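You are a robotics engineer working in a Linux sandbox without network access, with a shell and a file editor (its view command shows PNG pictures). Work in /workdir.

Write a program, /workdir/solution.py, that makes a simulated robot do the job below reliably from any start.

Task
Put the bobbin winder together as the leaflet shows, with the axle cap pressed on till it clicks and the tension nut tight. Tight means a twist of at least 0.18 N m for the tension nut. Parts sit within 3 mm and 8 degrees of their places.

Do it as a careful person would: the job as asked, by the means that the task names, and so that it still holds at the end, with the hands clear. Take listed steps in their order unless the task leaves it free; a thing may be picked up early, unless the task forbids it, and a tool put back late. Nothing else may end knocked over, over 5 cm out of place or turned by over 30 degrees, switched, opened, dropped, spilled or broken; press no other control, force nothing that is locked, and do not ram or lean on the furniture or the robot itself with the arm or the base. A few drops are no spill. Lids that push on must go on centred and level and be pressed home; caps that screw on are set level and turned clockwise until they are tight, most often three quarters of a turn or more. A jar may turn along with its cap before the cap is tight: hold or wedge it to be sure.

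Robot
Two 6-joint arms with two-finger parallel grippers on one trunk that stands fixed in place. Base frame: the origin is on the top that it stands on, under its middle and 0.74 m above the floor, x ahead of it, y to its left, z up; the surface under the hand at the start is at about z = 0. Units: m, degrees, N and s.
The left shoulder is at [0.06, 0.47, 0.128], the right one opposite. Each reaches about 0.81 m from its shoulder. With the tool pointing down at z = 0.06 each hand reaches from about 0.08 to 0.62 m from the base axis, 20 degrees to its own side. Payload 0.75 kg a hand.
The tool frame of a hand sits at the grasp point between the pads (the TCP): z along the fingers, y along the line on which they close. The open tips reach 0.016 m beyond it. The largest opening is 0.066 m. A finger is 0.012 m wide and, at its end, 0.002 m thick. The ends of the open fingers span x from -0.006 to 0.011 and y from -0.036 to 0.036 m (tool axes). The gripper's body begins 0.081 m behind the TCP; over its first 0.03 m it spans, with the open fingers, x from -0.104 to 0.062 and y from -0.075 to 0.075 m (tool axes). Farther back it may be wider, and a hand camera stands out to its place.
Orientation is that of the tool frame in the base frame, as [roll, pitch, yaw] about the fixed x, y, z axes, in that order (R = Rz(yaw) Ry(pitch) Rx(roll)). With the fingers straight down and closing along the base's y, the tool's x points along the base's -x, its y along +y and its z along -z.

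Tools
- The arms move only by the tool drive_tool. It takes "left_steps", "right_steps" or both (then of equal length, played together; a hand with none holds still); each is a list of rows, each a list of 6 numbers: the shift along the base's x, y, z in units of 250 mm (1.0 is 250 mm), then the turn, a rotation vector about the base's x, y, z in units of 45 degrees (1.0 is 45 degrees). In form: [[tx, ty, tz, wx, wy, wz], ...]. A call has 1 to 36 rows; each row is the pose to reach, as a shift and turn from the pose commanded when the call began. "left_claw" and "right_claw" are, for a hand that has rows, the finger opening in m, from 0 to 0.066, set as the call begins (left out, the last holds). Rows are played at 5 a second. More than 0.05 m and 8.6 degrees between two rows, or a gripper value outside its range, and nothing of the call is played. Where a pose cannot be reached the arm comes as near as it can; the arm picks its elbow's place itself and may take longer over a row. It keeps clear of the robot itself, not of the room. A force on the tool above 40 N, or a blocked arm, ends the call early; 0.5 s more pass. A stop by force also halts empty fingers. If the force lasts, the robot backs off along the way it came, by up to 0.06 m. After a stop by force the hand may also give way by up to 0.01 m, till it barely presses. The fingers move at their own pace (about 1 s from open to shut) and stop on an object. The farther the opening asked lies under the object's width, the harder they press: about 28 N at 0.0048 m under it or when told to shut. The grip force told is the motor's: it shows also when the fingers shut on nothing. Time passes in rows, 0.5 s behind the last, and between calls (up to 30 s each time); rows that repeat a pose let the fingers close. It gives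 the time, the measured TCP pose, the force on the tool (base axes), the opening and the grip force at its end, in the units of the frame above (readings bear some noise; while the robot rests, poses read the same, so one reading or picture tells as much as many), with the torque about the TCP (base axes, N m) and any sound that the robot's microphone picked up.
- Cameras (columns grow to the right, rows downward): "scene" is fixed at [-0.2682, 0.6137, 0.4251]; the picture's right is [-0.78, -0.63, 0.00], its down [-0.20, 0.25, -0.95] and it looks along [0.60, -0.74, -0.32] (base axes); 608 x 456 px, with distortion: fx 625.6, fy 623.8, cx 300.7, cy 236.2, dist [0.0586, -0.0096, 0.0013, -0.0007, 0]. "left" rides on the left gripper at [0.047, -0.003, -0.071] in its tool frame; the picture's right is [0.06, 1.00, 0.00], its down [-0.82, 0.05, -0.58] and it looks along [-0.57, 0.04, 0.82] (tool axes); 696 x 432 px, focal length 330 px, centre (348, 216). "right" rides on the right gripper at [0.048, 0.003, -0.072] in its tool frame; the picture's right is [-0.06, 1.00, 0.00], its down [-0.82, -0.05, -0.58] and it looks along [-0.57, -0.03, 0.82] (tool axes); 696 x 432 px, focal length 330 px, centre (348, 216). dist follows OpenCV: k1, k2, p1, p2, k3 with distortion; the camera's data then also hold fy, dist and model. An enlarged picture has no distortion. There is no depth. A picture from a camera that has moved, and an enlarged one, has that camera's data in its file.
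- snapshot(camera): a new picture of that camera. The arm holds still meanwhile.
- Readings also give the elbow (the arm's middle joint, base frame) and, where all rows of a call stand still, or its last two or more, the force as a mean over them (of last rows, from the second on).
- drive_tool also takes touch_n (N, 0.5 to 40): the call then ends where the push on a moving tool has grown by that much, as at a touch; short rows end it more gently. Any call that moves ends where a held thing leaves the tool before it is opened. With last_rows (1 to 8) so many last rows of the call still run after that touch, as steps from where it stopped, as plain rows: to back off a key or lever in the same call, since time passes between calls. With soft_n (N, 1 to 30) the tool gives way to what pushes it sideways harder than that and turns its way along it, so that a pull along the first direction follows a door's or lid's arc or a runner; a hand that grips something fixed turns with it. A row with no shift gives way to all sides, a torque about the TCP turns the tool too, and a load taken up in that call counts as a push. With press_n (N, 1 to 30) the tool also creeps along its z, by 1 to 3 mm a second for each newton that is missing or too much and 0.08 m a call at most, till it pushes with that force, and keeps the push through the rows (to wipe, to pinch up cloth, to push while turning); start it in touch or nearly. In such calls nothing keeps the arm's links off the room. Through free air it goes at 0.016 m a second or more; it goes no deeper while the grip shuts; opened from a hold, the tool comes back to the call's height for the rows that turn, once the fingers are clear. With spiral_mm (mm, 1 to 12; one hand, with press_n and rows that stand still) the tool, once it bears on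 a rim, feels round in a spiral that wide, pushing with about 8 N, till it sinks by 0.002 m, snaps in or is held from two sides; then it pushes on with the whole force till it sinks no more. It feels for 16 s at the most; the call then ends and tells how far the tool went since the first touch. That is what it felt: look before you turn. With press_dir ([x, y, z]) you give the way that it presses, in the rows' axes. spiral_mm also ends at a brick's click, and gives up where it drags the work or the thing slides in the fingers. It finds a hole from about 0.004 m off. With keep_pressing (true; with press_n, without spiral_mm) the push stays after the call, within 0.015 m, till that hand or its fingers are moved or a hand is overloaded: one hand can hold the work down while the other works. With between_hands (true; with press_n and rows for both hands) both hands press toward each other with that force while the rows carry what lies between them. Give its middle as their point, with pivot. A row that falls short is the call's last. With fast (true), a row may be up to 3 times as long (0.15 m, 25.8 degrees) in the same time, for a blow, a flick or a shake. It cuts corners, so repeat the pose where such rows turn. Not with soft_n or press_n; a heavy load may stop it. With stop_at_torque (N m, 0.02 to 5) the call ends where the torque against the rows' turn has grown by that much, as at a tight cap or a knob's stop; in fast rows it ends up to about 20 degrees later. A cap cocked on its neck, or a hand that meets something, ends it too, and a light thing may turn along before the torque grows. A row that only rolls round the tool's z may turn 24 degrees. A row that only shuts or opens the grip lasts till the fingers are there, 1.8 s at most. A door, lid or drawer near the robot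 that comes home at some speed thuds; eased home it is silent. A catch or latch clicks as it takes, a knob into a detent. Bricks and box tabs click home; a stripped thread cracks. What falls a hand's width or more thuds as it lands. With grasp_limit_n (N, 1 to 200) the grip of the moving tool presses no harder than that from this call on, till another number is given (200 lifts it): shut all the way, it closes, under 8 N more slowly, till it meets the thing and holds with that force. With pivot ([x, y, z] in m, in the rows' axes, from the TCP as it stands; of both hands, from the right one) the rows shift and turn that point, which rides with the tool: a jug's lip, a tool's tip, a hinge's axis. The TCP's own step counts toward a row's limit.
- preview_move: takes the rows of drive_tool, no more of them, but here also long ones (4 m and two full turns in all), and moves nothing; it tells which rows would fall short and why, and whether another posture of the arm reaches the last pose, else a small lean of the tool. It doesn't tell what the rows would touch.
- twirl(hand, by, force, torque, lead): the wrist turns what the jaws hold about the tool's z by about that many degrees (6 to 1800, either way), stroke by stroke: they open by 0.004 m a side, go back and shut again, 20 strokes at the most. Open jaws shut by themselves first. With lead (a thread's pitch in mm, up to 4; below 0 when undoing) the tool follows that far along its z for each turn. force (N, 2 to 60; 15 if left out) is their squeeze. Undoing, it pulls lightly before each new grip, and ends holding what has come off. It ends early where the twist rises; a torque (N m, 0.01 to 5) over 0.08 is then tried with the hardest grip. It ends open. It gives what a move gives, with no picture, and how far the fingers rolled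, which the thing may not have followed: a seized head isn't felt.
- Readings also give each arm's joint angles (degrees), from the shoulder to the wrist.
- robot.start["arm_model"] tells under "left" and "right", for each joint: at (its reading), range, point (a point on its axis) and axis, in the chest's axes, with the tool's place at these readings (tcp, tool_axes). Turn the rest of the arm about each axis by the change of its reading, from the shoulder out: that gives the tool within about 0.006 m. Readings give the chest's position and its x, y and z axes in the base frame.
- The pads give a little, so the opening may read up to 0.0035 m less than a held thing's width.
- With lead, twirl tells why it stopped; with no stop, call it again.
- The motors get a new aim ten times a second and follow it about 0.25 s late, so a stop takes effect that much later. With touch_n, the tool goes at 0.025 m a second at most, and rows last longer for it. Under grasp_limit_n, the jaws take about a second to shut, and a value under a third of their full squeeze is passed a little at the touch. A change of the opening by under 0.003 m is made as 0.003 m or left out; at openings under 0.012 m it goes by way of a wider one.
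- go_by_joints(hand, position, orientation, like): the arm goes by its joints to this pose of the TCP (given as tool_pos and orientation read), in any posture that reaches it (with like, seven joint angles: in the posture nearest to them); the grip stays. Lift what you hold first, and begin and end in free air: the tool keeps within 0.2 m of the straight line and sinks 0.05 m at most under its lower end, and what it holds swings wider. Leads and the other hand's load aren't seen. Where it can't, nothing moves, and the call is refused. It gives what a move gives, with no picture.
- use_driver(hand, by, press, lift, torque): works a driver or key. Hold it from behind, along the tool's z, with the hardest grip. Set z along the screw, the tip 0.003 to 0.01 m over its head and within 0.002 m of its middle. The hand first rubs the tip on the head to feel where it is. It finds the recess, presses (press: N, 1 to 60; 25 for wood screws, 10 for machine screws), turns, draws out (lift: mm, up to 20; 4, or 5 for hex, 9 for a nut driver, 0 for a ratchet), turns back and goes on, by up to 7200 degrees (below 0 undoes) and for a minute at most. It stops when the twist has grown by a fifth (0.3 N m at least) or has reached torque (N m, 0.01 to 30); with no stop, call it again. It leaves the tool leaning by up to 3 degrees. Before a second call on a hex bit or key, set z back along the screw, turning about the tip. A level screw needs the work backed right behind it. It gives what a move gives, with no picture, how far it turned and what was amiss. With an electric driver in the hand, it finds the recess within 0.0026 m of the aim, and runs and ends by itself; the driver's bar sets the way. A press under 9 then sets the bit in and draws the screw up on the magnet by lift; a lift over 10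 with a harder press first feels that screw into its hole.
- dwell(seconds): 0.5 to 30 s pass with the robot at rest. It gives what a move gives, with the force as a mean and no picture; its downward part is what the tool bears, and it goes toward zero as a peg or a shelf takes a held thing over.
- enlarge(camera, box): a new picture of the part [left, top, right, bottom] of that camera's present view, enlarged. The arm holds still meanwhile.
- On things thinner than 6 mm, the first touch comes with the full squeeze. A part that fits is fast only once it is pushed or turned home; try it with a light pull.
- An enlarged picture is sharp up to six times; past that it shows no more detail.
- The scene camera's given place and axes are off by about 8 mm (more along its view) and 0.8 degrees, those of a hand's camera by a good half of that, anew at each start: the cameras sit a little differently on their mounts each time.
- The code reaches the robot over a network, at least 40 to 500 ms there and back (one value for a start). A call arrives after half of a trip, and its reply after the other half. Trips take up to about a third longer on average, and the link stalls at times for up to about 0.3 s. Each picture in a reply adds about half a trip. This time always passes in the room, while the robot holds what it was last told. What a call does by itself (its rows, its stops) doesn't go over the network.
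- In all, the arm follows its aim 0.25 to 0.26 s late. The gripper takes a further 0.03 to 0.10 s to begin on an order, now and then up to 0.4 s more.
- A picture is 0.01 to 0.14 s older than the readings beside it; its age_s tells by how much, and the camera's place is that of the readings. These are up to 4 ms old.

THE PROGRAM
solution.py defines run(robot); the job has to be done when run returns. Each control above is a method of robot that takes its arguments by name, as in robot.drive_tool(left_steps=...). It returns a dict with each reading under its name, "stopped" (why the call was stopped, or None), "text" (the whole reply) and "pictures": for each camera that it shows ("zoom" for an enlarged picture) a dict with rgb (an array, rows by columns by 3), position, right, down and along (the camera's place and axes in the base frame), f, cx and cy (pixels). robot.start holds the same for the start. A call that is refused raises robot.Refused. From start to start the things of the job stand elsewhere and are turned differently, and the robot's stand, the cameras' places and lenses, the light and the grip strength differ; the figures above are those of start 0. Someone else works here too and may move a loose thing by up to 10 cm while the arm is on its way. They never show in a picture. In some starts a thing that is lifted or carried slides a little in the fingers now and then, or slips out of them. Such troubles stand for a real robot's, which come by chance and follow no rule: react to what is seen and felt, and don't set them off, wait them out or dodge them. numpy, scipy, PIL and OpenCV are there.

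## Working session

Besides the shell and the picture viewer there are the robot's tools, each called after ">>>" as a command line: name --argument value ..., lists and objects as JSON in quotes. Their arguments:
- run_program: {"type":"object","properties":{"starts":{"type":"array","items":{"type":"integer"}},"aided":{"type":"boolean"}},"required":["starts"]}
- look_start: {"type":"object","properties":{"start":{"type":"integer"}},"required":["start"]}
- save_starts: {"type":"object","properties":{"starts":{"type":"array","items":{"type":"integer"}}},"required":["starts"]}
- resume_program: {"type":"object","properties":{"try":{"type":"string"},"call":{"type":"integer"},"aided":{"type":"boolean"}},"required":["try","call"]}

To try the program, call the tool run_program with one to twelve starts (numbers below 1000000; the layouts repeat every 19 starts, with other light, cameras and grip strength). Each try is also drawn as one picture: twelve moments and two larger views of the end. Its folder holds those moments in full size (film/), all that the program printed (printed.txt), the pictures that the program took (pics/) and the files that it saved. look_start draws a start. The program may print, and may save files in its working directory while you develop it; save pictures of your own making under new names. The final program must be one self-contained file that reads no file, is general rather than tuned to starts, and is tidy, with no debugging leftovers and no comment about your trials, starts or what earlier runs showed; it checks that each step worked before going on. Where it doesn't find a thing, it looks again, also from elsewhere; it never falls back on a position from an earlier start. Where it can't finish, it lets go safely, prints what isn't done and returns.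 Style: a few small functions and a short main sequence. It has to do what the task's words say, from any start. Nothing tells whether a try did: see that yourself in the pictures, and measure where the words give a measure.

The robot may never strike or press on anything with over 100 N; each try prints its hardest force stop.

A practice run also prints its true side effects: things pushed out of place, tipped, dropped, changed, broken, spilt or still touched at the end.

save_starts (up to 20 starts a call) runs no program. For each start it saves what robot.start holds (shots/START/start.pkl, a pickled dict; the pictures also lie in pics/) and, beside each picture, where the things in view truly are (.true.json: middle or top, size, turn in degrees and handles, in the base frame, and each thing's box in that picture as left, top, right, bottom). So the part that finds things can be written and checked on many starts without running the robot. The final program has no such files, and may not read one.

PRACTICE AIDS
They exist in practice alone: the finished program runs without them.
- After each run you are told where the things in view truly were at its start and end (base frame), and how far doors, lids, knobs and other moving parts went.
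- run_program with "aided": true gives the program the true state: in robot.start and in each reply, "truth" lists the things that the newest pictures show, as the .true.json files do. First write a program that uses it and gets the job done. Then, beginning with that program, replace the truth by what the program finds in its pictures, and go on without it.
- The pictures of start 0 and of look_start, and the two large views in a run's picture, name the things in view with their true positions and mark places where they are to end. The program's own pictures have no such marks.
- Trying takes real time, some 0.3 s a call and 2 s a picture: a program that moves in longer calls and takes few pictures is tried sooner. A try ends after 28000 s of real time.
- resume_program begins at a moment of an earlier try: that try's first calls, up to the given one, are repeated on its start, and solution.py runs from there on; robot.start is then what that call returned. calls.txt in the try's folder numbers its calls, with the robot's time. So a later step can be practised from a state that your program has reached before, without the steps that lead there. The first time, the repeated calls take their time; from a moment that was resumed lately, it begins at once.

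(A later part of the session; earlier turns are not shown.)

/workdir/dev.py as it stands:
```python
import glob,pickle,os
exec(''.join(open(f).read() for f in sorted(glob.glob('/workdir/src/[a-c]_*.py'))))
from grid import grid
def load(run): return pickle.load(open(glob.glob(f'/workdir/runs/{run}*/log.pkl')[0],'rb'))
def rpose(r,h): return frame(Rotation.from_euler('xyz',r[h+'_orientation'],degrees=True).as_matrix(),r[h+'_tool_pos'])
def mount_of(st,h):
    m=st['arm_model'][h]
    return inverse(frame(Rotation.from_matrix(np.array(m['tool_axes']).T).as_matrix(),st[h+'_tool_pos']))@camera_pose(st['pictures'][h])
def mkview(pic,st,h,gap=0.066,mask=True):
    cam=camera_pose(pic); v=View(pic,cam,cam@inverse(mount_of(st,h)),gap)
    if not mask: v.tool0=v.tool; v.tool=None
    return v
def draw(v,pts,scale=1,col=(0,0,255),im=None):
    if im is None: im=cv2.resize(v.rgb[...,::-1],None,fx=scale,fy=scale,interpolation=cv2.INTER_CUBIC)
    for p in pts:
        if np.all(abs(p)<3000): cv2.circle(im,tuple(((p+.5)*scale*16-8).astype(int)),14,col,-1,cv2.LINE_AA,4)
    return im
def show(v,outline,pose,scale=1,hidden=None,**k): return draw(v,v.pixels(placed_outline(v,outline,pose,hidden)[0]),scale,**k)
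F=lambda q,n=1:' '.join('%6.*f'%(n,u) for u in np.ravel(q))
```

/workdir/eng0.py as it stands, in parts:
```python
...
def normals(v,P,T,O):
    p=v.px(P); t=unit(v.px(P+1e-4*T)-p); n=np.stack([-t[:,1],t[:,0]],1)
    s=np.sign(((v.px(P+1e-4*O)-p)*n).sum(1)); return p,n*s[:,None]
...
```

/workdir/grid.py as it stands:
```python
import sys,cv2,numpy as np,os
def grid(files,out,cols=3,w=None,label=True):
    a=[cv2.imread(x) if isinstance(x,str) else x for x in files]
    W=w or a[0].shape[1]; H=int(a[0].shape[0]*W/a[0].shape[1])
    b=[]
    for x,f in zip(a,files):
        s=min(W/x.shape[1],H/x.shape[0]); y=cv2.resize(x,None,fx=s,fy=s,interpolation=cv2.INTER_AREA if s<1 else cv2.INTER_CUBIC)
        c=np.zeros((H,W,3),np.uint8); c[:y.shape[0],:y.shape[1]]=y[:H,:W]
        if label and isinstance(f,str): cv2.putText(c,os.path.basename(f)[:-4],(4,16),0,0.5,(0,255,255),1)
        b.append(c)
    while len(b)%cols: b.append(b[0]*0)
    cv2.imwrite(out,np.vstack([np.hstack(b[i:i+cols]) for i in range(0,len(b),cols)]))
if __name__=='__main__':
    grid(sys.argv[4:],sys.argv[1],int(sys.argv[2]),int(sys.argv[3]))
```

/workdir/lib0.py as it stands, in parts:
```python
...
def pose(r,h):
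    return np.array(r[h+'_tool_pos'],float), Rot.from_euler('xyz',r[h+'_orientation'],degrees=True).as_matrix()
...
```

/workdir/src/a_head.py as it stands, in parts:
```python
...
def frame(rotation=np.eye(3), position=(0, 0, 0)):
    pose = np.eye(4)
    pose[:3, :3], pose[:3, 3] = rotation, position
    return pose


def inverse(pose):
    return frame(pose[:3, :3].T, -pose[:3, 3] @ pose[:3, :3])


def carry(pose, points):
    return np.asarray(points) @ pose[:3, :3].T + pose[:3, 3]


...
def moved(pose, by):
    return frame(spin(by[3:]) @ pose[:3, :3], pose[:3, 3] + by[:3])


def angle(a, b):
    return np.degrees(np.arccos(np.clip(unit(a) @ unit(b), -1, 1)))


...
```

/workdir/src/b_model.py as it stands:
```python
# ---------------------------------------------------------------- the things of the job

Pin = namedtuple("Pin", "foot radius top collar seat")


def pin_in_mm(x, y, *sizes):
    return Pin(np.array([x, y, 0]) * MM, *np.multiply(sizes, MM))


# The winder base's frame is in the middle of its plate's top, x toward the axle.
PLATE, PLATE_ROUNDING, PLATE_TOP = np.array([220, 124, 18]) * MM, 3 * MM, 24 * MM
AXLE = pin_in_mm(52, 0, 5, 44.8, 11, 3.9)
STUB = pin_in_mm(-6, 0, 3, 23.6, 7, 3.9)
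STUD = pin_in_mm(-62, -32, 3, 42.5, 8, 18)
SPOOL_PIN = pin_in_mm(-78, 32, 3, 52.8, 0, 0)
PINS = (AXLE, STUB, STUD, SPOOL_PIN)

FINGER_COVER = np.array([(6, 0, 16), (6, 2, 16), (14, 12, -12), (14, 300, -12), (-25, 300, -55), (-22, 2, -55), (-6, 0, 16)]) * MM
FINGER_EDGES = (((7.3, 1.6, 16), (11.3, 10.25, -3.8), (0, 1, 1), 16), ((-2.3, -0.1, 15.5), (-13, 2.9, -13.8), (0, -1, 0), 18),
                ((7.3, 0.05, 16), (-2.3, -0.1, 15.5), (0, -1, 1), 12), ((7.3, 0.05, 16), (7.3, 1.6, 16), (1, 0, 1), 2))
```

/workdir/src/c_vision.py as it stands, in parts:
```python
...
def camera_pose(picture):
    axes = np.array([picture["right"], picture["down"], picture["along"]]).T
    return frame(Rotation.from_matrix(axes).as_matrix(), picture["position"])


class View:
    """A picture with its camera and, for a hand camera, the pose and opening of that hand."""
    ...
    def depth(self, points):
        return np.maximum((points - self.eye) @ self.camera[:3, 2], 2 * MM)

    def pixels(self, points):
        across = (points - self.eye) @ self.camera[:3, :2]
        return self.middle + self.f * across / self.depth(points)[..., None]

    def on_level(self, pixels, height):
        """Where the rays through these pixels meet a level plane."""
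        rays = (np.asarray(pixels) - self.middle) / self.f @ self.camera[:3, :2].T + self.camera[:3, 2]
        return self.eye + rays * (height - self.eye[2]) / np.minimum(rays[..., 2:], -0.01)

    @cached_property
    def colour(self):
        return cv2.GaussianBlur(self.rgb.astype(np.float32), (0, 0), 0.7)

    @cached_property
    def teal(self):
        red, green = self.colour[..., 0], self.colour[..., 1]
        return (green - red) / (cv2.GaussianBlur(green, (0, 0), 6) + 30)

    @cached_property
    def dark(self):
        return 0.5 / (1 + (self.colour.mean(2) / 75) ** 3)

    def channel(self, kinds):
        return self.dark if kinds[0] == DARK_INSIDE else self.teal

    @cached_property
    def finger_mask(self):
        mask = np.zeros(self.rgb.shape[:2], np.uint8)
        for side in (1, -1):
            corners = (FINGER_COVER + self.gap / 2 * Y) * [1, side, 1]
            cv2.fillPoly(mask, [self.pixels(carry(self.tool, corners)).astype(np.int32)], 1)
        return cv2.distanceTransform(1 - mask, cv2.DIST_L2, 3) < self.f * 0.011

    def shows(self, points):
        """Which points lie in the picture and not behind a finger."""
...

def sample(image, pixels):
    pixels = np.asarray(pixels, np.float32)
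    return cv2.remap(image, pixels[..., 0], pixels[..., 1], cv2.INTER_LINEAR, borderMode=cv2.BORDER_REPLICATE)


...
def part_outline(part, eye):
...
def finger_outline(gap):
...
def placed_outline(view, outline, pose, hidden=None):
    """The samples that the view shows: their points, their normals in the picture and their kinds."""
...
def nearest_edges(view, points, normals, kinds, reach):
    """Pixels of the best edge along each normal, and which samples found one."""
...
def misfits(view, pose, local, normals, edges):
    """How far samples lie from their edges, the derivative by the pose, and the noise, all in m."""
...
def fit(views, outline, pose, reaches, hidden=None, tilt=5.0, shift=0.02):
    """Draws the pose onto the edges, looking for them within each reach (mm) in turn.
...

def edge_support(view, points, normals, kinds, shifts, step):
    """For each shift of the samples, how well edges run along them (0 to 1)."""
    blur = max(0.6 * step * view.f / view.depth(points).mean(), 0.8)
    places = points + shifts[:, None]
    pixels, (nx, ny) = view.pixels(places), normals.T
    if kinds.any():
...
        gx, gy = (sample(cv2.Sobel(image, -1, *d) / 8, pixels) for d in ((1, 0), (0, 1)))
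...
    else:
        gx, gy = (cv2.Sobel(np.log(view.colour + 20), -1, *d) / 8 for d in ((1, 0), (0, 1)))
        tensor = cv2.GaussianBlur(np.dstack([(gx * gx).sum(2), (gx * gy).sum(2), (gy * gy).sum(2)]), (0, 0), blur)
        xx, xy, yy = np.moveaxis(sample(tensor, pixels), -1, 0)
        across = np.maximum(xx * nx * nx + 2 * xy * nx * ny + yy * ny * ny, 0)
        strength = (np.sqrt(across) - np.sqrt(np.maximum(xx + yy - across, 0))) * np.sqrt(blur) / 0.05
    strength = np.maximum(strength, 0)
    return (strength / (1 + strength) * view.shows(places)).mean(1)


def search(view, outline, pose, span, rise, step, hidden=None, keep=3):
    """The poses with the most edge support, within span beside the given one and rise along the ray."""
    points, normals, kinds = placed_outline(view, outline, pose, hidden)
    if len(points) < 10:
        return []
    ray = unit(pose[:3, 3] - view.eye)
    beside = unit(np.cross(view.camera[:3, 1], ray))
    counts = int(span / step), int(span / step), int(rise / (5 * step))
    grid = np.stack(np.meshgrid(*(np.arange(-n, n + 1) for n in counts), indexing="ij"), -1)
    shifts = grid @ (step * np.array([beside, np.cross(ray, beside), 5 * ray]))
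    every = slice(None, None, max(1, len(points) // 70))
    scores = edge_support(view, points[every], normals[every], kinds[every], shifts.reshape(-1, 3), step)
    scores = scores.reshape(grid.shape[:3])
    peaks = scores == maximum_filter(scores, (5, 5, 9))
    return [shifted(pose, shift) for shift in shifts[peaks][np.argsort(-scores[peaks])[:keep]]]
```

View /workdir/v/a.png

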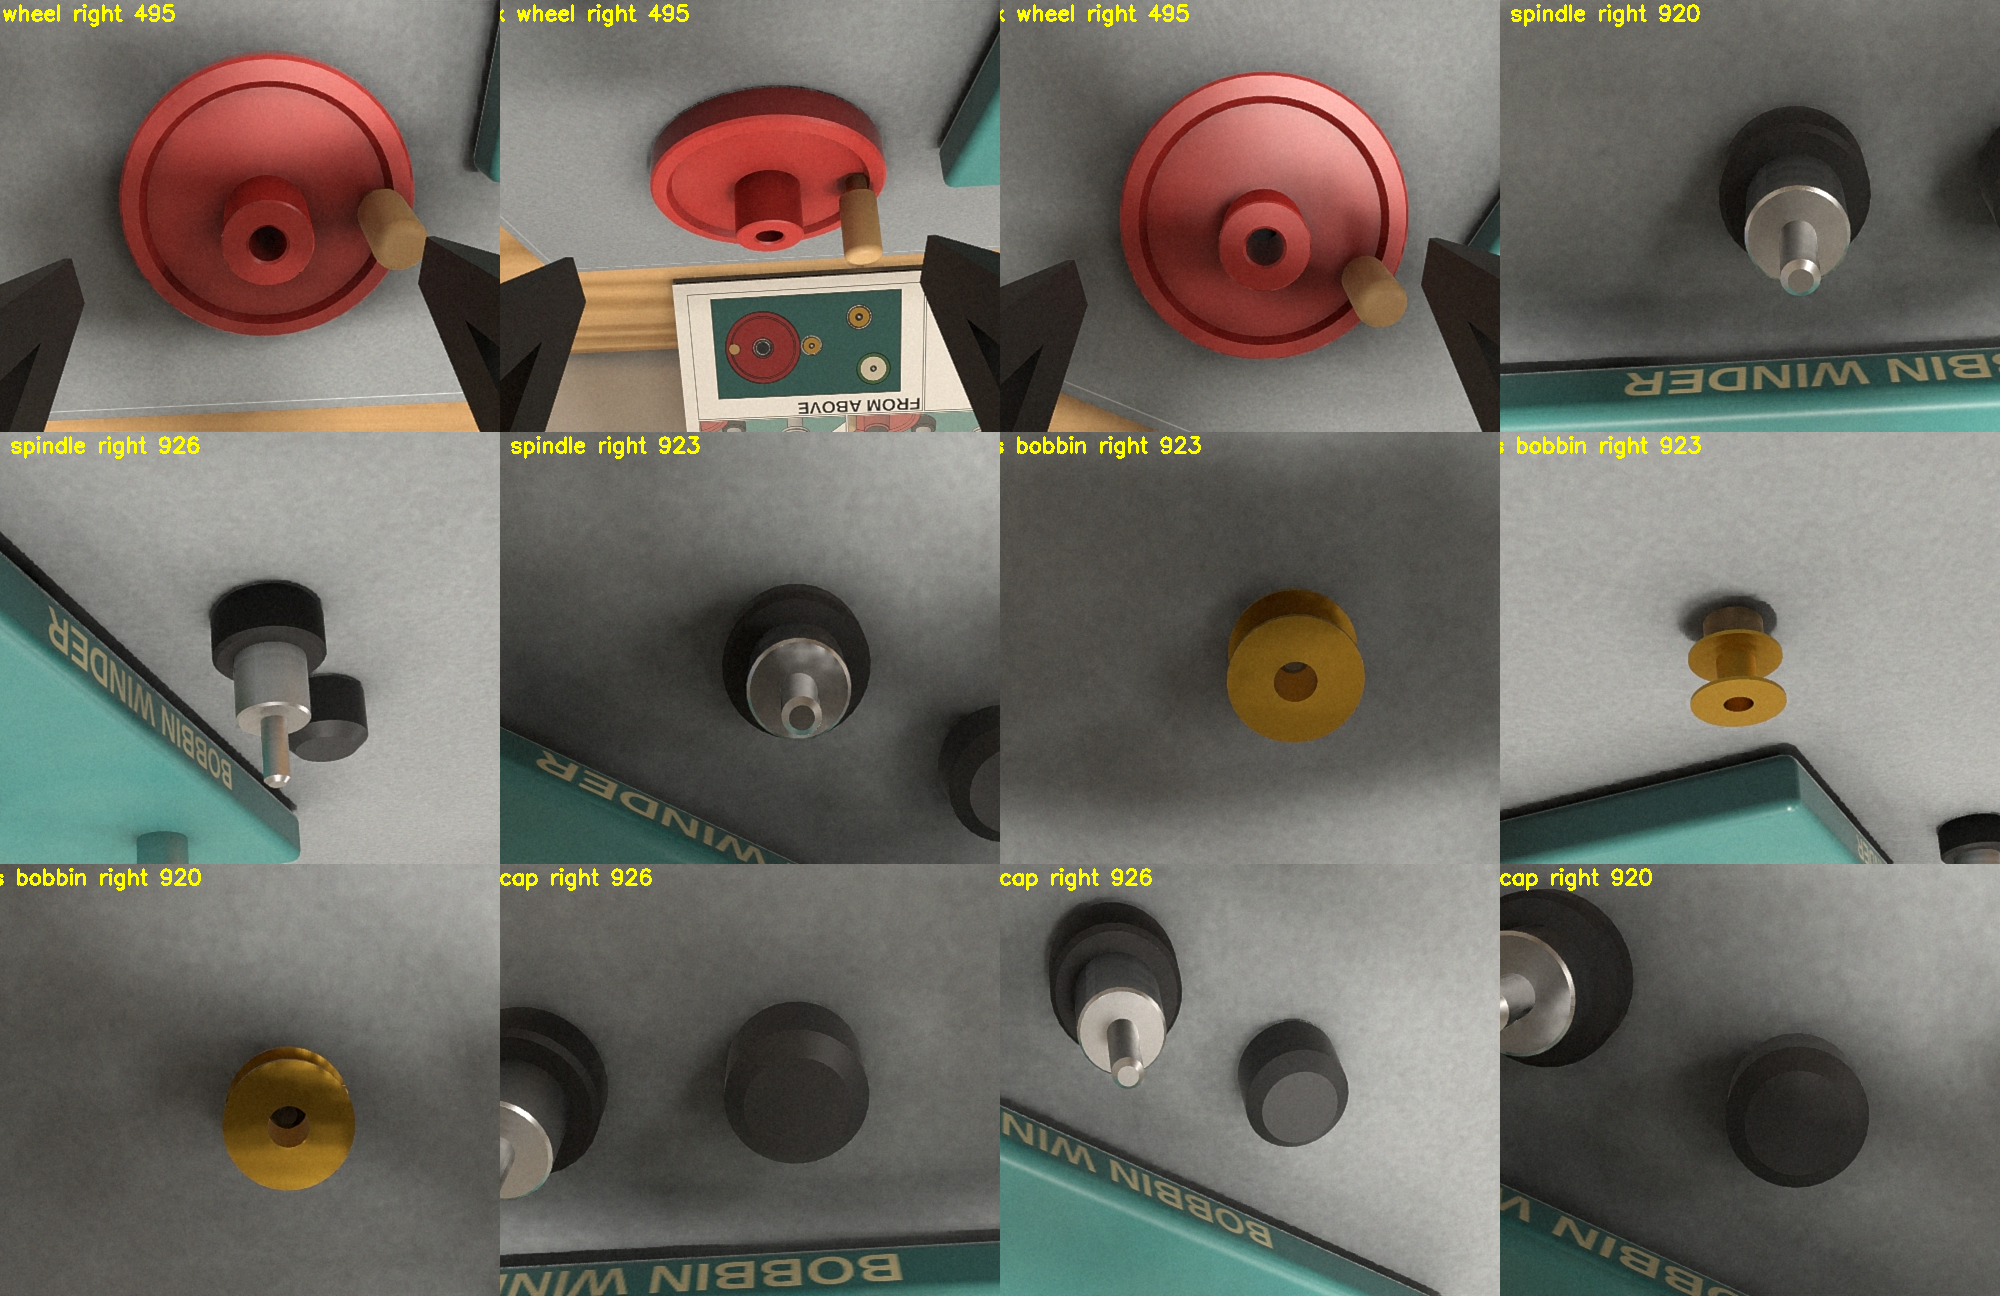

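View /workdir/v/b.png

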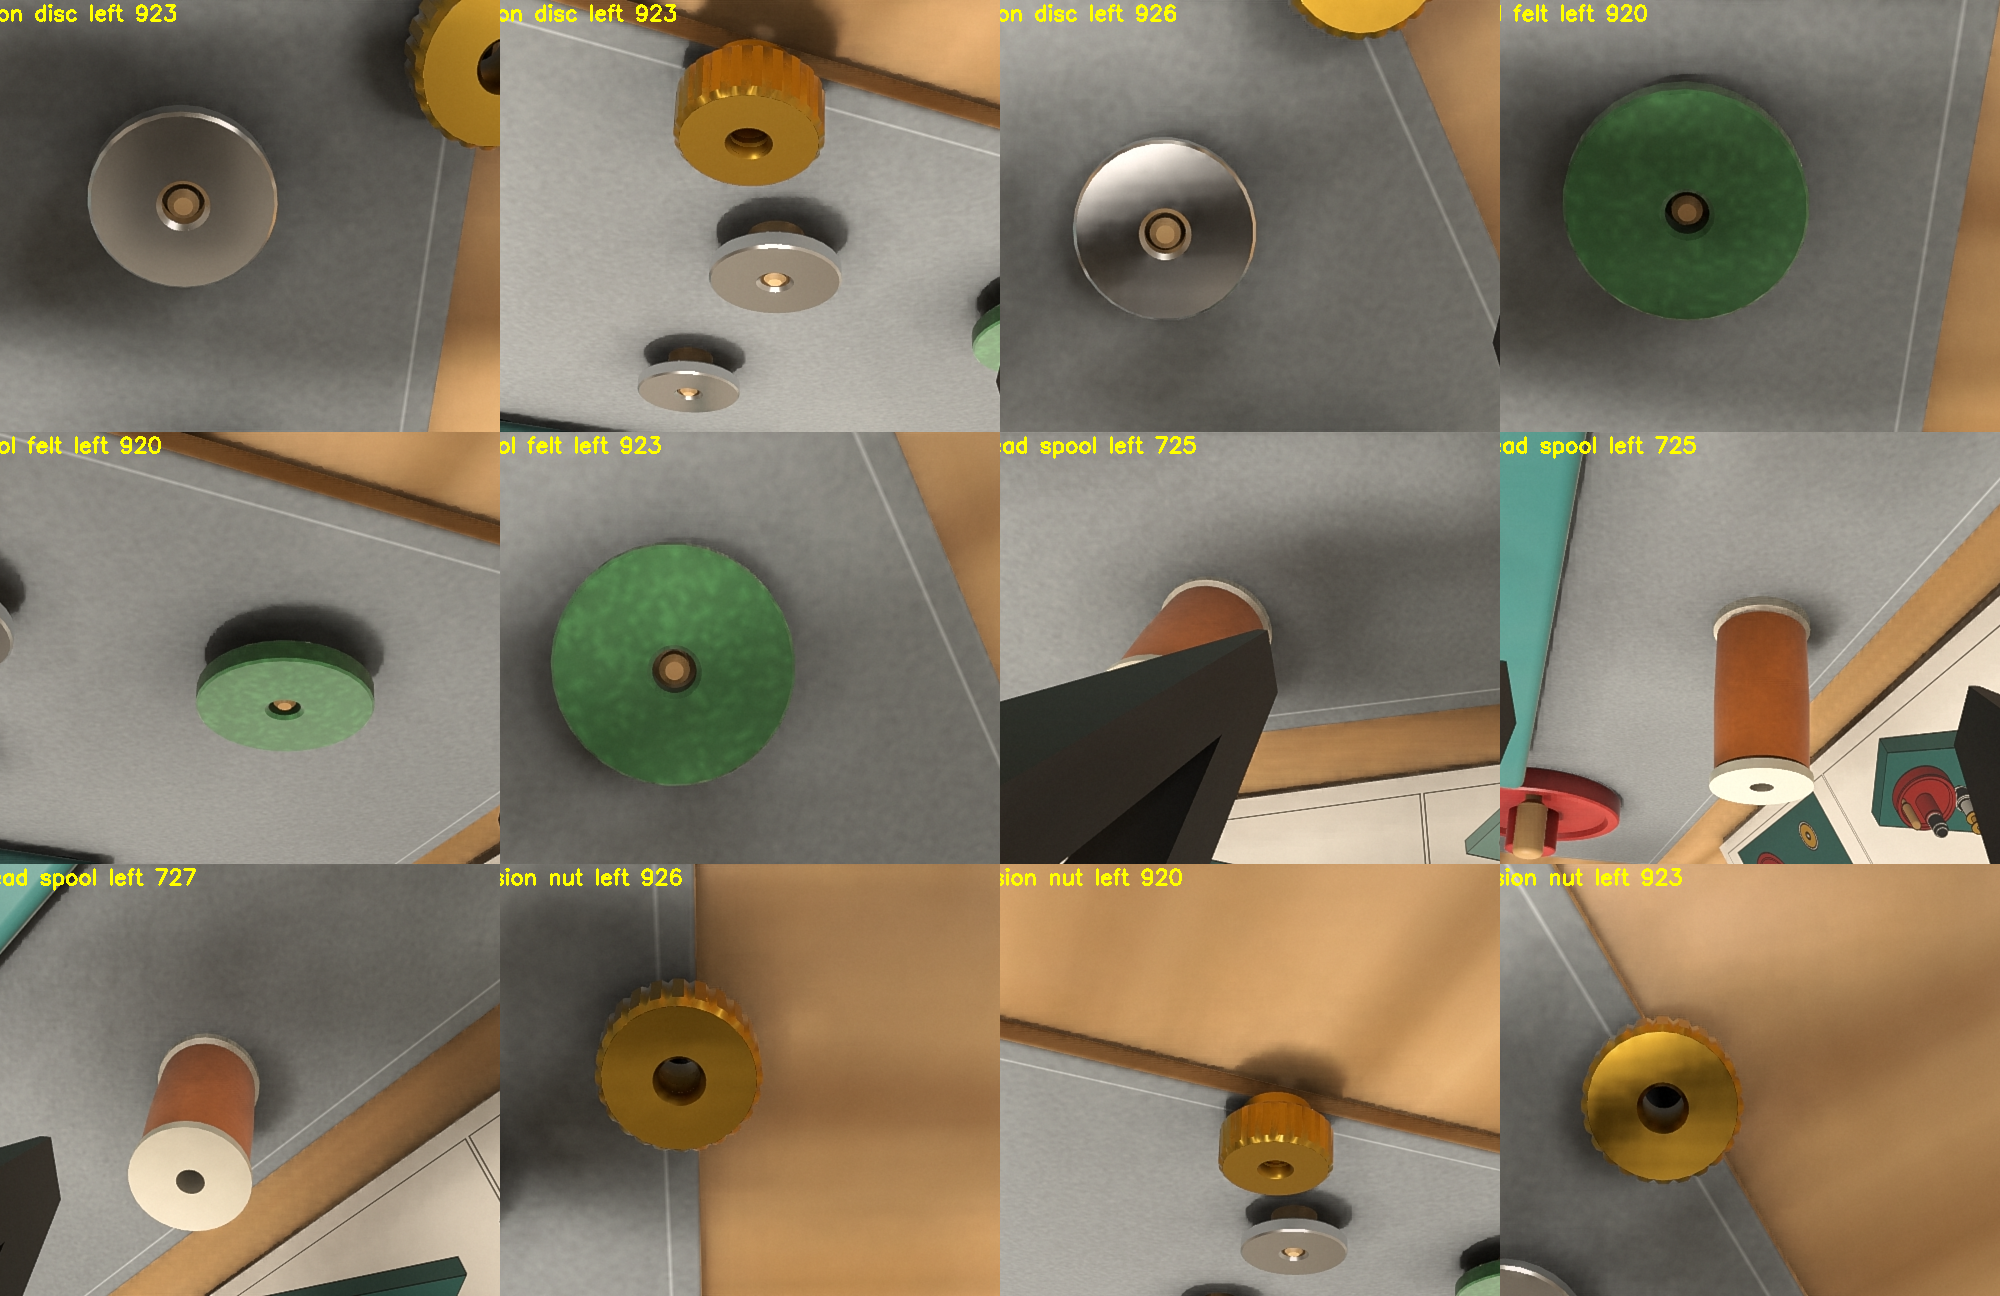

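```bash
cd /workdir; cat > mpart.py <<'E'
from dev import *
import sys
from types import SimpleNamespace as NS
# name: (params dict, fixed set, builder)
def mk(rings,drums): return NS(rings=np.array(rings)*MM,drums=np.array(drums)*MM)
S={
'crank wheel':(dict(ch=.8,h=10,ri=38,fl=6,rh=12,top=26,ho=5.5),lambda p:mk([(45,p.ch),(45,p.h-p.ch),(45-p.ch,p.h),(p.ri,p.h),(p.rh,p.top),(p.ho,p.top),(p.rh,p.fl)],[(45,p.ch,p.h-p.ch),(p.rh,p.fl,p.top)])),
'tyred spindle':(dict(t=12,rb=8,hb=26,cb=.5,cs=1,top=41),lambda p:mk([(12.5,0),(12.5,p.t),(p.rb,p.t),(p.rb,p.hb-p.cb),(p.rb-p.cb,p.hb),(3,p.top-p.cs),(3-p.cs,p.top)],[(12.5,0,p.t),(p.rb,p.t,p.hb-p.cb),(3,p.hb,p.top-p.cs)])),
'brass bobbin':(dict(t=1,rc=4.5,ho=3.3,top=12),lambda p:mk([(10,0),(10,p.t),(10,p.top-p.t),(10,p.top),(p.ho,p.top)],[(10,0,p.t),(p.rc,p.t,p.top-p.t),(10,p.top-p.t,p.top)])),
'axle cap':(dict(h=13,rt=8.5,top=16),lambda p:mk([(11,0),(11,p.h),(p.rt,p.top)],[(11,0,p.h),(p.rt,p.h,p.top)])),
'tension disc':(dict(c=.5,cb=.5,ho=4.3,top=4),lambda p:mk([(15,p.cb),(15,p.top-p.c),(15-p.c,p.top),(p.ho,p.top)],[(15,p.cb,p.top-p.c)])),
'spool felt':(dict(c=.5,cb=.5,ho=4.2,top=5),lambda p:mk([(20,p.cb),(20,p.top-p.c),(20-p.c,p.top),(p.ho,p.top)],[(20,p.cb,p.top-p.c)])),
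'thread spool':(dict(t=3,rt=14,ho=3.5,top=56),lambda p:mk([(15,0),(15,p.t),(p.rt,p.t),(15,p.top-p.t),(15,p.top),(p.ho,p.top)],[(15,0,p.t),(p.rt,p.t,p.top-p.t),(15,p.top-p.t,p.top)])),
'tension nut':(dict(b=4,rb=8,rk=12.8,h=14,rt=11.8,ho=4.2,top=15),lambda p:mk([(p.rk,p.b),(p.rk,p.h),(p.rt,p.top),(p.ho,p.top),(p.rb,0)],[(p.rb,0,p.b),(p.rk,p.b,p.h)])),
}
def views_of(name):
    out=[]
    for run in ('009','004'):
        st,log=load(run)
        T=[t for t in st['truth'] if t['name']==name]
        for i,(k,a,r) in enumerate(log):
            if k=='zoom' and a['tag']==name and T:
                v=mkview(r['pictures']['zoom'],st,a['c'])
                TT=[t for t in r.get('truth',[]) if t['name']==name] or T
                t=min(TT,key=lambda t:np.linalg.norm(v.pixels(np.array(t['centre']))-v.size/2))
                out.append((v,frame(np.eye(3),np.array(t['centre'])-Z*t['size'][2]/2)))
    return out
ims=[]
for name in sys.argv[1:]:
    name=[n for n in S if name in n][-1 if name=='thread' else 0]
    d,b=S[name]; keys=list(d); z0=np.array(list(d.values()),float); z=z0.copy()
    part=lambda z:b(NS(**dict(zip(keys,z))))
    ol=lambda e:part_outline(part(z),e)
    VP=[]
    for v,p in views_of(name):
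        big=name=='crank wheel'
        c=search(v,ol,p,.035,.035,.002 if big else .001,keep=6)
        fs=[fit([v],ol,q,(4,3,2,1,.6,.4) if big else (2,1.5,1,.6,.4),tilt=6) for q in c]
        if not fs: continue
        f=max(fs,key=lambda f:f.count); print('  ',[(f.count,round(f.share,2)) for f in fs],F((f.pose[:3,3]-p[:3,3])*1e3),round(angle(f.pose[:3,2],Z),1))
        if f.share>.25: VP.append([v,f.pose])
    for reach in (1.5,1,.7,.5,.4,.3,.3):
        M=[]
        for v,p in VP:
            e=carry(inverse(p),v.eye); rows=ol(e); sh=v.shows(carry(p,rows[:,:3]))
            pts,n,kd=placed_outline(v,ol,p); ed,f=nearest_edges(v,pts,n,kd,reach*MM)
            L=rows[sh,:3][f]; M.append((L,n[f],ed[f]))
            # param sensitivities by nearest ring/drum
        def sens(L):
            P0=part(z); r=np.hypot(L[:,0],L[:,1]); out=L[:,:3]*[1,1,0]/r[:,None]
            dr=np.hypot(r[:,None]-P0.rings[:,0],L[:,2:3]-P0.rings[:,1]); i=dr.argmin(1); ring=dr.min(1)<1e-6
            j=abs(r[:,None]-P0.drums[:,0]).argmin(1); R=[]
            for k in range(len(z)):
                P1=part(z+np.eye(len(z))[k]); a=(P1.rings-P0.rings)[i]; c=(P1.drums-P0.drums)[j,0]
                R.append(np.where(ring[:,None],out*a[:,:1]+Z*a[:,1:],out*c[:,None]))
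            return np.array(R)
        N=len(z); H=np.zeros((N+6*len(VP),)*2); g=np.zeros(len(H)); res=[]
        for i,((v,p),(L,n,ed)) in enumerate(zip(VP,M)):
            e,sl,no=misfits(v,p,L,n,ed); Jz=np.einsum('knj,nj->nk',sens(L)@p[:3,:3].T,sl[:,:3]); J=np.c_[Jz,sl]
            wd=np.maximum(reach*MM/4,1.5*no); w=1/(1+(e/wd)**2)**2/(2*wd)**2; idx=np.r_[:N,N+6*i+np.arange(6)]
            H[np.ix_(idx,idx)]+=(J.T*w)@J; g[idx]+=J.T@(w*e); res.append(np.median(abs(e))*1e3)
        pr=np.r_[[1/(.05 if k=='top' and name!='crank wheel' else 2)**2 for k in keys],np.tile(np.r_[[.02]*3,[.1]*3]**-2.,len(VP))]
        x=np.r_[z-z0,np.zeros(6*len(VP))]; dx=-np.linalg.solve(H+np.diag(pr),g+pr*x); z=z+dx[:N]
        for i in range(len(VP)): VP[i][1]=fit([VP[i][0]],ol,moved(VP[i][1],dx[N+6*i:N+6*i+6]),(reach,)).pose
    print(name,dict(zip(keys,z.round(2))),'sd',F(np.sqrt(np.diag(np.linalg.inv(H+np.diag(pr))))[:N],2),'res',F(res,3))
    for v,p in VP[:4]:
        c=v.pixels(carry(p,np.array([0,0,part(z).rings[:,1].max()/2]))).astype(int); w=170 if name in('crank wheel','thread spool') else 125
        im=show(v,ol,p,2); im=cv2.copyMakeBorder(im,400,400,400,400,0); ims.append(cv2.resize(im[400+2*c[1]-2*w:400+2*c[1]+2*w,400+2*c[0]-2*w:400+2*c[0]+2*w],(480,480),interpolation=cv2.INTER_AREA))
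    while len(ims)%4: ims.append(ims[-1]*0)
grid(ims,'v/a.png',4)
E
time python3 mpart.py wheel spindle bobbin
```

```text
   [(228, 0.51), (94, 0.22), (86, 0.21), (95, 0.26), (68, 0.23), (73, 0.17)]    3.1    5.5    7.0 0.2
   [(137, 0.31), (100, 0.23), (101, 0.23), (91, 0.21), (101, 0.23), (86, 0.22)]  -10.8    7.7    8.1 0.7
   [(160, 0.39), (88, 0.2), (71, 0.17), (81, 0.18), (83, 0.21), (56, 0.17)]    4.3    7.0    5.0 2.0
   [(177, 0.39), (55, 0.12), (43, 0.09), (46, 0.11), (52, 0.14), (38, 0.09)]    1.4  -20.4  -11.3 3.3
crank wheel {'ch': np.float64(0.42), 'h': np.float64(9.53), 'ri': np.float64(38.36), 'fl': np.float64(6.0), 'rh': np.float64(12.21), 'top': np.float64(26.42), 'ho': np.float64(5.38)} sd   0.05   0.34   0.06   2.00   0.05   0.37   0.06 res  0.176  0.238  0.236  0.137Traceback (most recent call last):
  File "/workdir/mpart.py", line 37, in <module>
    c=search(v,ol,p,.035,.035,.002 if big else .001,keep=6)
  File "<string>", line 370, in search
  File "<string>", line 352, in edge_support
  File "<string>", line 178, in sample
cv2.error: OpenCV(4.12.0) /io/opencv/modules/imgproc/src/imgwarp.cpp:1713: error: (-215:Assertion failed) dst.cols < SHRT_MAX && dst.rows < SHRT_MAX && src.cols < SHRT_MAX && src.rows < SHRT_MAX in function 'remap'


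real	0m1.700s
user	0m1.496s
sys	0m0.404s
```

View /workdir/v/a.png

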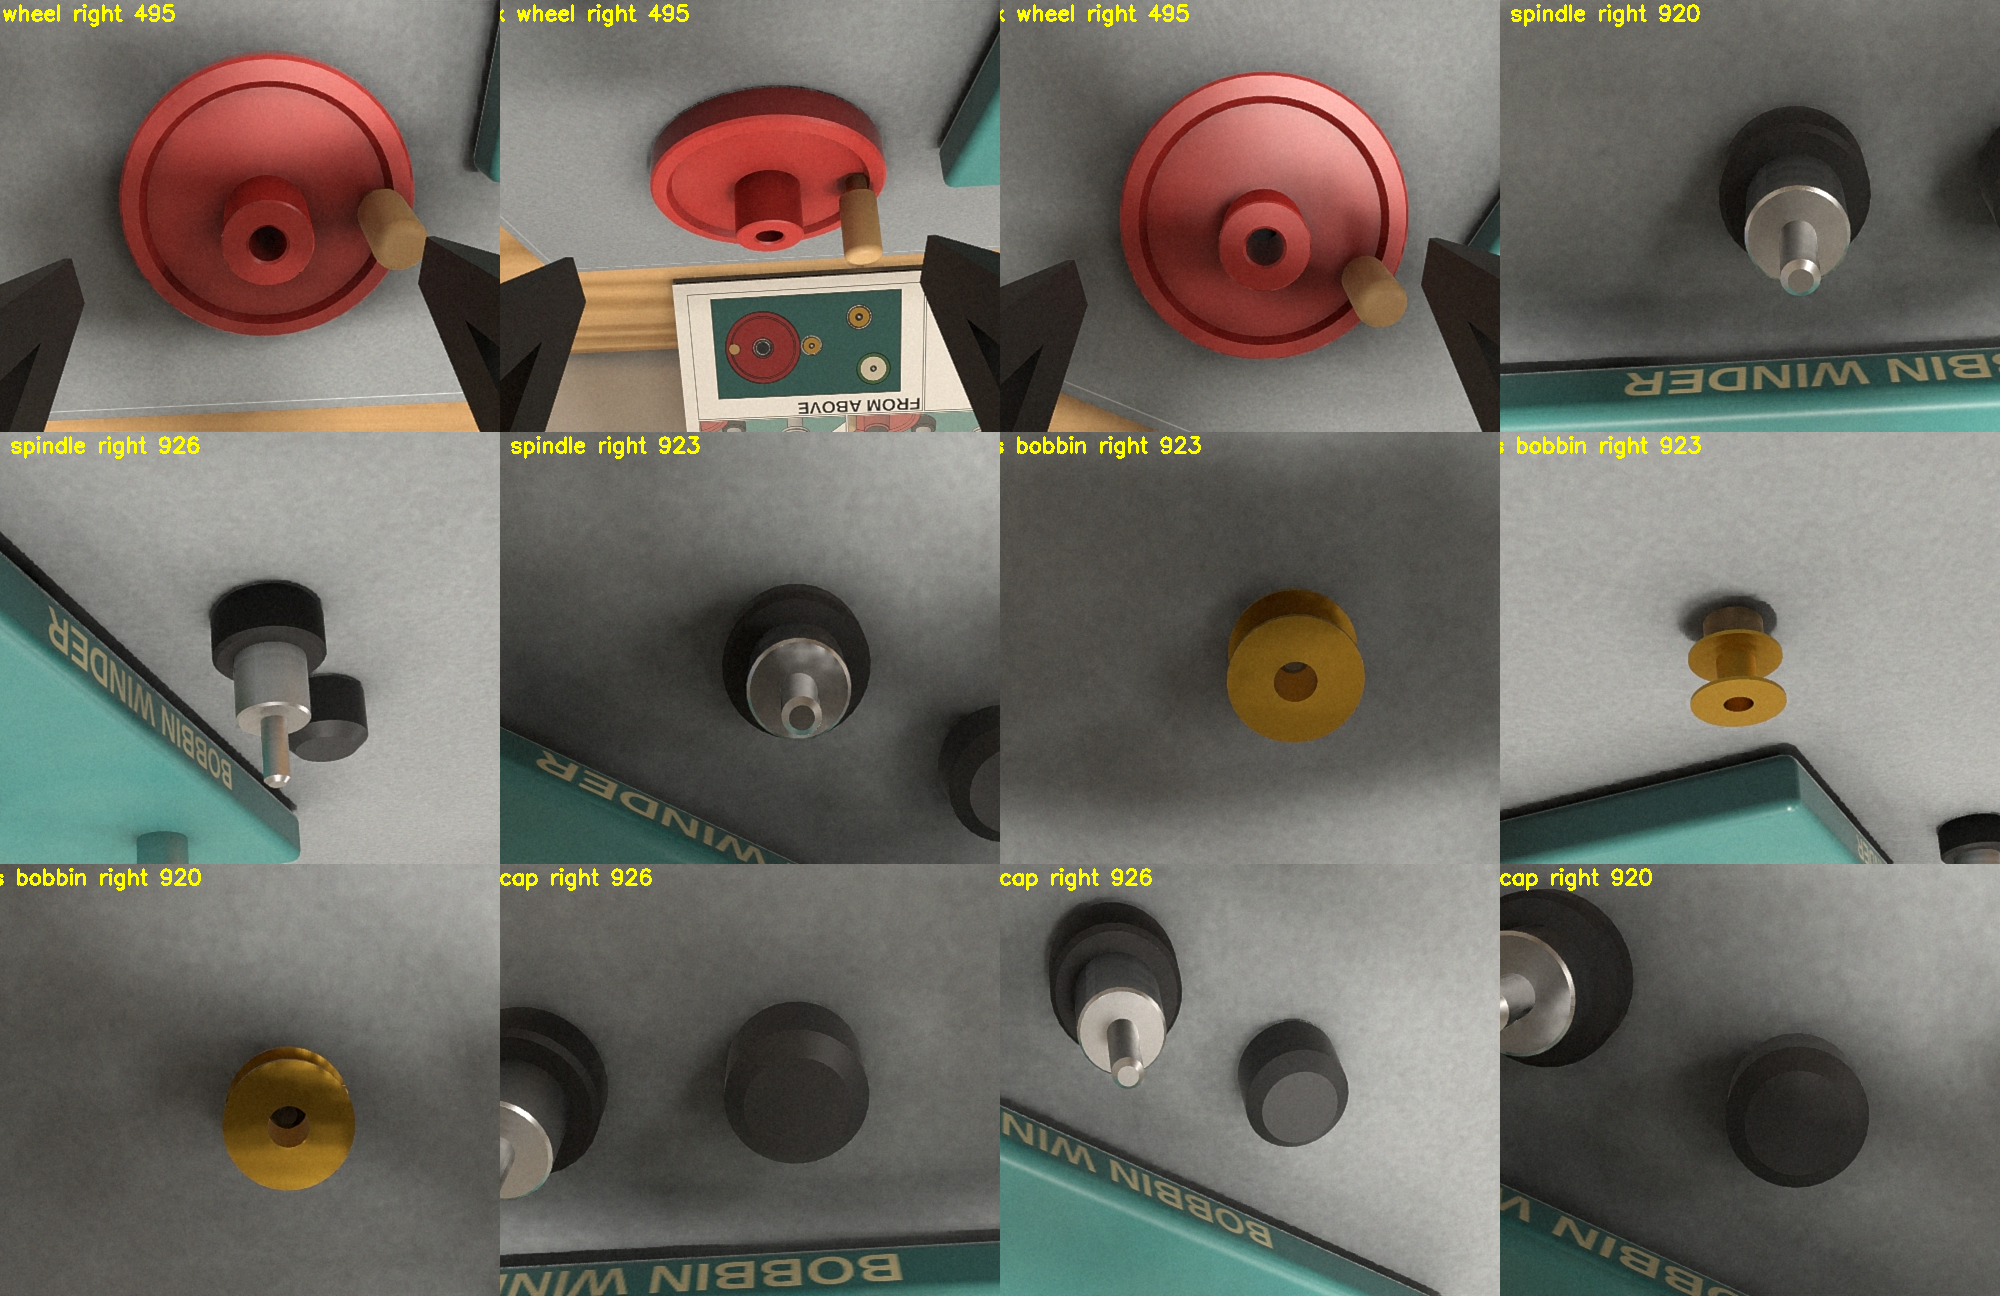

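```bash
cd /workdir; python3 - <<'E'
s=open('src/c_vision.py').read()
a=s.index("def edge_support"); b=s.index("def search(")
s=s[:a]+'''def edge_support(view, points, normals, kinds, shifts, step):
    """For each shift of the samples, how well edges run along them (0 to 1)."""
    blur = max(0.6 * step * view.f / view.depth(points).mean(), 0.8)
    if kinds.any():
        image = cv2.GaussianBlur(view.channel(kinds), (0, 0), blur)
        field = np.dstack([cv2.Sobel(image, -1, *d) / 8 for d in ((1, 0), (0, 1))])
    else:
        gx, gy = (cv2.Sobel(np.log(view.colour + 20), -1, *d) / 8 for d in ((1, 0), (0, 1)))
        field = cv2.GaussianBlur(np.dstack([(gx * gx).sum(2), (gx * gy).sum(2), (gy * gy).sum(2)]), (0, 0), blur)
    field[view.blind] = 0
    scores, (nx, ny) = [], normals.T.astype(np.float32)
    for some in np.array_split(shifts, len(shifts) // 4000 + 1):
        values = np.moveaxis(sample(field, view.pixels(points + some[:, None])), -1, 0)
        if kinds.any():
            gx, gy = values
            strength = (-(gx * nx + gy * ny) * np.sign(kinds) - abs(gx * ny - gy * nx)) * blur / 0.03
        else:
            xx, xy, yy = values
            across = np.maximum(xx * nx * nx + 2 * xy * nx * ny + yy * ny * ny, 0)
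            strength = (np.sqrt(across) - np.sqrt(np.maximum(xx + yy - across, 0))) * np.sqrt(blur) / 0.05
        strength = np.maximum(strength, 0)
        scores.append((strength / (1 + strength)).mean(1))
    return np.concatenate(scores)


'''+s[b:]
a=s.index("    @cached_property\n    def finger_mask"); b=s.index("def sample(")
s=s[:a]+'''    @cached_property
    def blind(self):
        """The pixels at the picture's border and on the fingers."""
        free = np.ones(self.rgb.shape[:2], np.uint8)
        for side in (1, -1) if self.tool is not None else ():
            corners = (FINGER_COVER + self.gap / 2 * Y) * [1, side, 1]
            cv2.fillPoly(free, [self.pixels(carry(self.tool, corners)).astype(np.int32)], 0)
        blind = cv2.distanceTransform(free, cv2.DIST_L2, 3) < self.f * 0.009
        blind[:4] = blind[-4:] = blind[:, :4] = blind[:, -4:] = True
        return blind

    def shows(self, points):
        column, row = np.moveaxis(np.clip(self.pixels(points), 0, self.size - 1).astype(int), -1, 0)
        return ~self.blind[row, column]


'''+s[b:]
open('src/c_vision.py','w').write(s)
s=open('src/b_model.py').read()
import re
s=re.sub(r"FINGER_COVER = .*","FINGER_COVER = np.array([(7.3, 0, 16), (7.3, 1.6, 16), (15.3, 19, -24), (15.3, 300, -24), (-28, 300, -55),\n                         (-28, 7, -55), (-2.3, 0, 15.5)]) * MM",s)
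open('src/b_model.py','w').write(s)
s=open('dev.py').read()
s=s.replace("def mkview(pic,st,h,gap=0.066,mask=True):\n    cam=camera_pose(pic); v=View(pic,cam,cam@inverse(mount_of(st,h)),gap)",'''_off={}
def offset_of(st,h):
    key=(id(st),h)
    if key not in _off:
        v=mkview(st['pictures'][h],st,h,st[h+'_finger_gap'],False); rows=finger_outline(v.gap)
        f=max((fit([v],lambda e:rows,p,(3,2,1,.6,.6),tilt=.4) for p in search(v,lambda e:rows,v.tool0,0.016,0.028,0.0008)),key=lambda f:f.count)
        _off[key]=(inverse(v.camera)@f.pose,st,f.share)
    return _off[key][0]
def mkview(pic,st,h,gap=0.066,mask=True):
    cam=camera_pose(pic); tool=cam@inverse(mount_of(st,h))
    if mask: cam=tool@inverse(offset_of(st,h))
    v=View(pic,cam,tool,gap)''')
open('dev.py','w').write(s)
E
sed -i 's/dict(zip(keys,z.round(2)))/dict(zip(keys,z.round(2).tolist()))/' mpart.py
time python3 mpart.py wheel spindle bobbin
```

```text
   [(227, 0.51), (96, 0.21), (112, 0.26), (86, 0.21), (86, 0.23), (69, 0.17)]    1.8    5.1    2.3 0.4
   [(162, 0.37), (108, 0.25), (114, 0.26), (93, 0.22), (99, 0.23), (86, 0.21)]  -10.7    6.1    5.7 2.2
   [(200, 0.49), (91, 0.2), (71, 0.16), (77, 0.17), (90, 0.21), (57, 0.2)]    2.1    5.4    0.6 2.0
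   [(194, 0.43), (44, 0.1), (62, 0.16), (44, 0.1), (46, 0.1), (41, 0.1)]    4.3  -16.3    2.7 4.1
crank wheel {'ch': 0.9, 'h': 10.69, 'ri': 37.97, 'fl': 6.0, 'rh': 12.18, 'top': 26.89, 'ho': 5.36} sd   0.04   0.24   0.06   2.00   0.05   0.27   0.06 res  0.123  0.292  0.139  0.105
   [(154, 0.61), (64, 0.26), (73, 0.3), (49, 0.2), (87, 0.35), (57, 0.23)]   -1.1    7.5   -0.8 1.9
   [(154, 0.6), (61, 0.24), (81, 0.32), (78, 0.3), (75, 0.29), (70, 0.27)]   -1.6    7.8    3.4 2.9
   [(180, 0.66), (50, 0.22), (44, 0.17), (58, 0.23), (45, 0.18), (64, 0.25)]   -1.1    7.6   -3.0 0.8
   [(148, 0.58), (30, 0.14), (29, 0.15), (21, 0.08), (26, 0.1), (27, 0.11)]   14.1  -19.1    0.3 4.8
tyred spindle {'t': 11.79, 'rb': 8.15, 'hb': 26.12, 'cb': 0.56, 'cs': 1.2, 'top': 41.0} sd   0.10   0.03   0.08   0.03   0.03   0.05 res  0.050  0.104  0.054  0.058
   [(111, 0.73), (30, 0.28), (24, 0.16), (23, 0.15), (26, 0.17), (32, 0.21)]   -0.9    6.3    1.5 2.2
   [(131, 0.77), (61, 0.37), (81, 0.47), (50, 0.29), (40, 0.23), (45, 0.26)]    4.4    1.7    1.8 1.6
   [(133, 0.9), (36, 0.24), (31, 0.21), (34, 0.22), (30, 0.2), (25, 0.16)]   -0.2    6.2    0.8 2.3
   [(121, 0.79), (16, 0.1), (14, 0.09), (16, 0.1), (18, 0.12), (11, 0.07)]   12.8  -17.7    0.9 4.3
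brass bobbin {'t': 0.71, 'rc': 4.12, 'ho': 3.16, 'top': 12.0} sd   0.06   0.15   0.03   0.05 res  0.065  0.042  0.042  0.047
real	0m4.558s
user	0m4.603s
sys	0m0.389s
```

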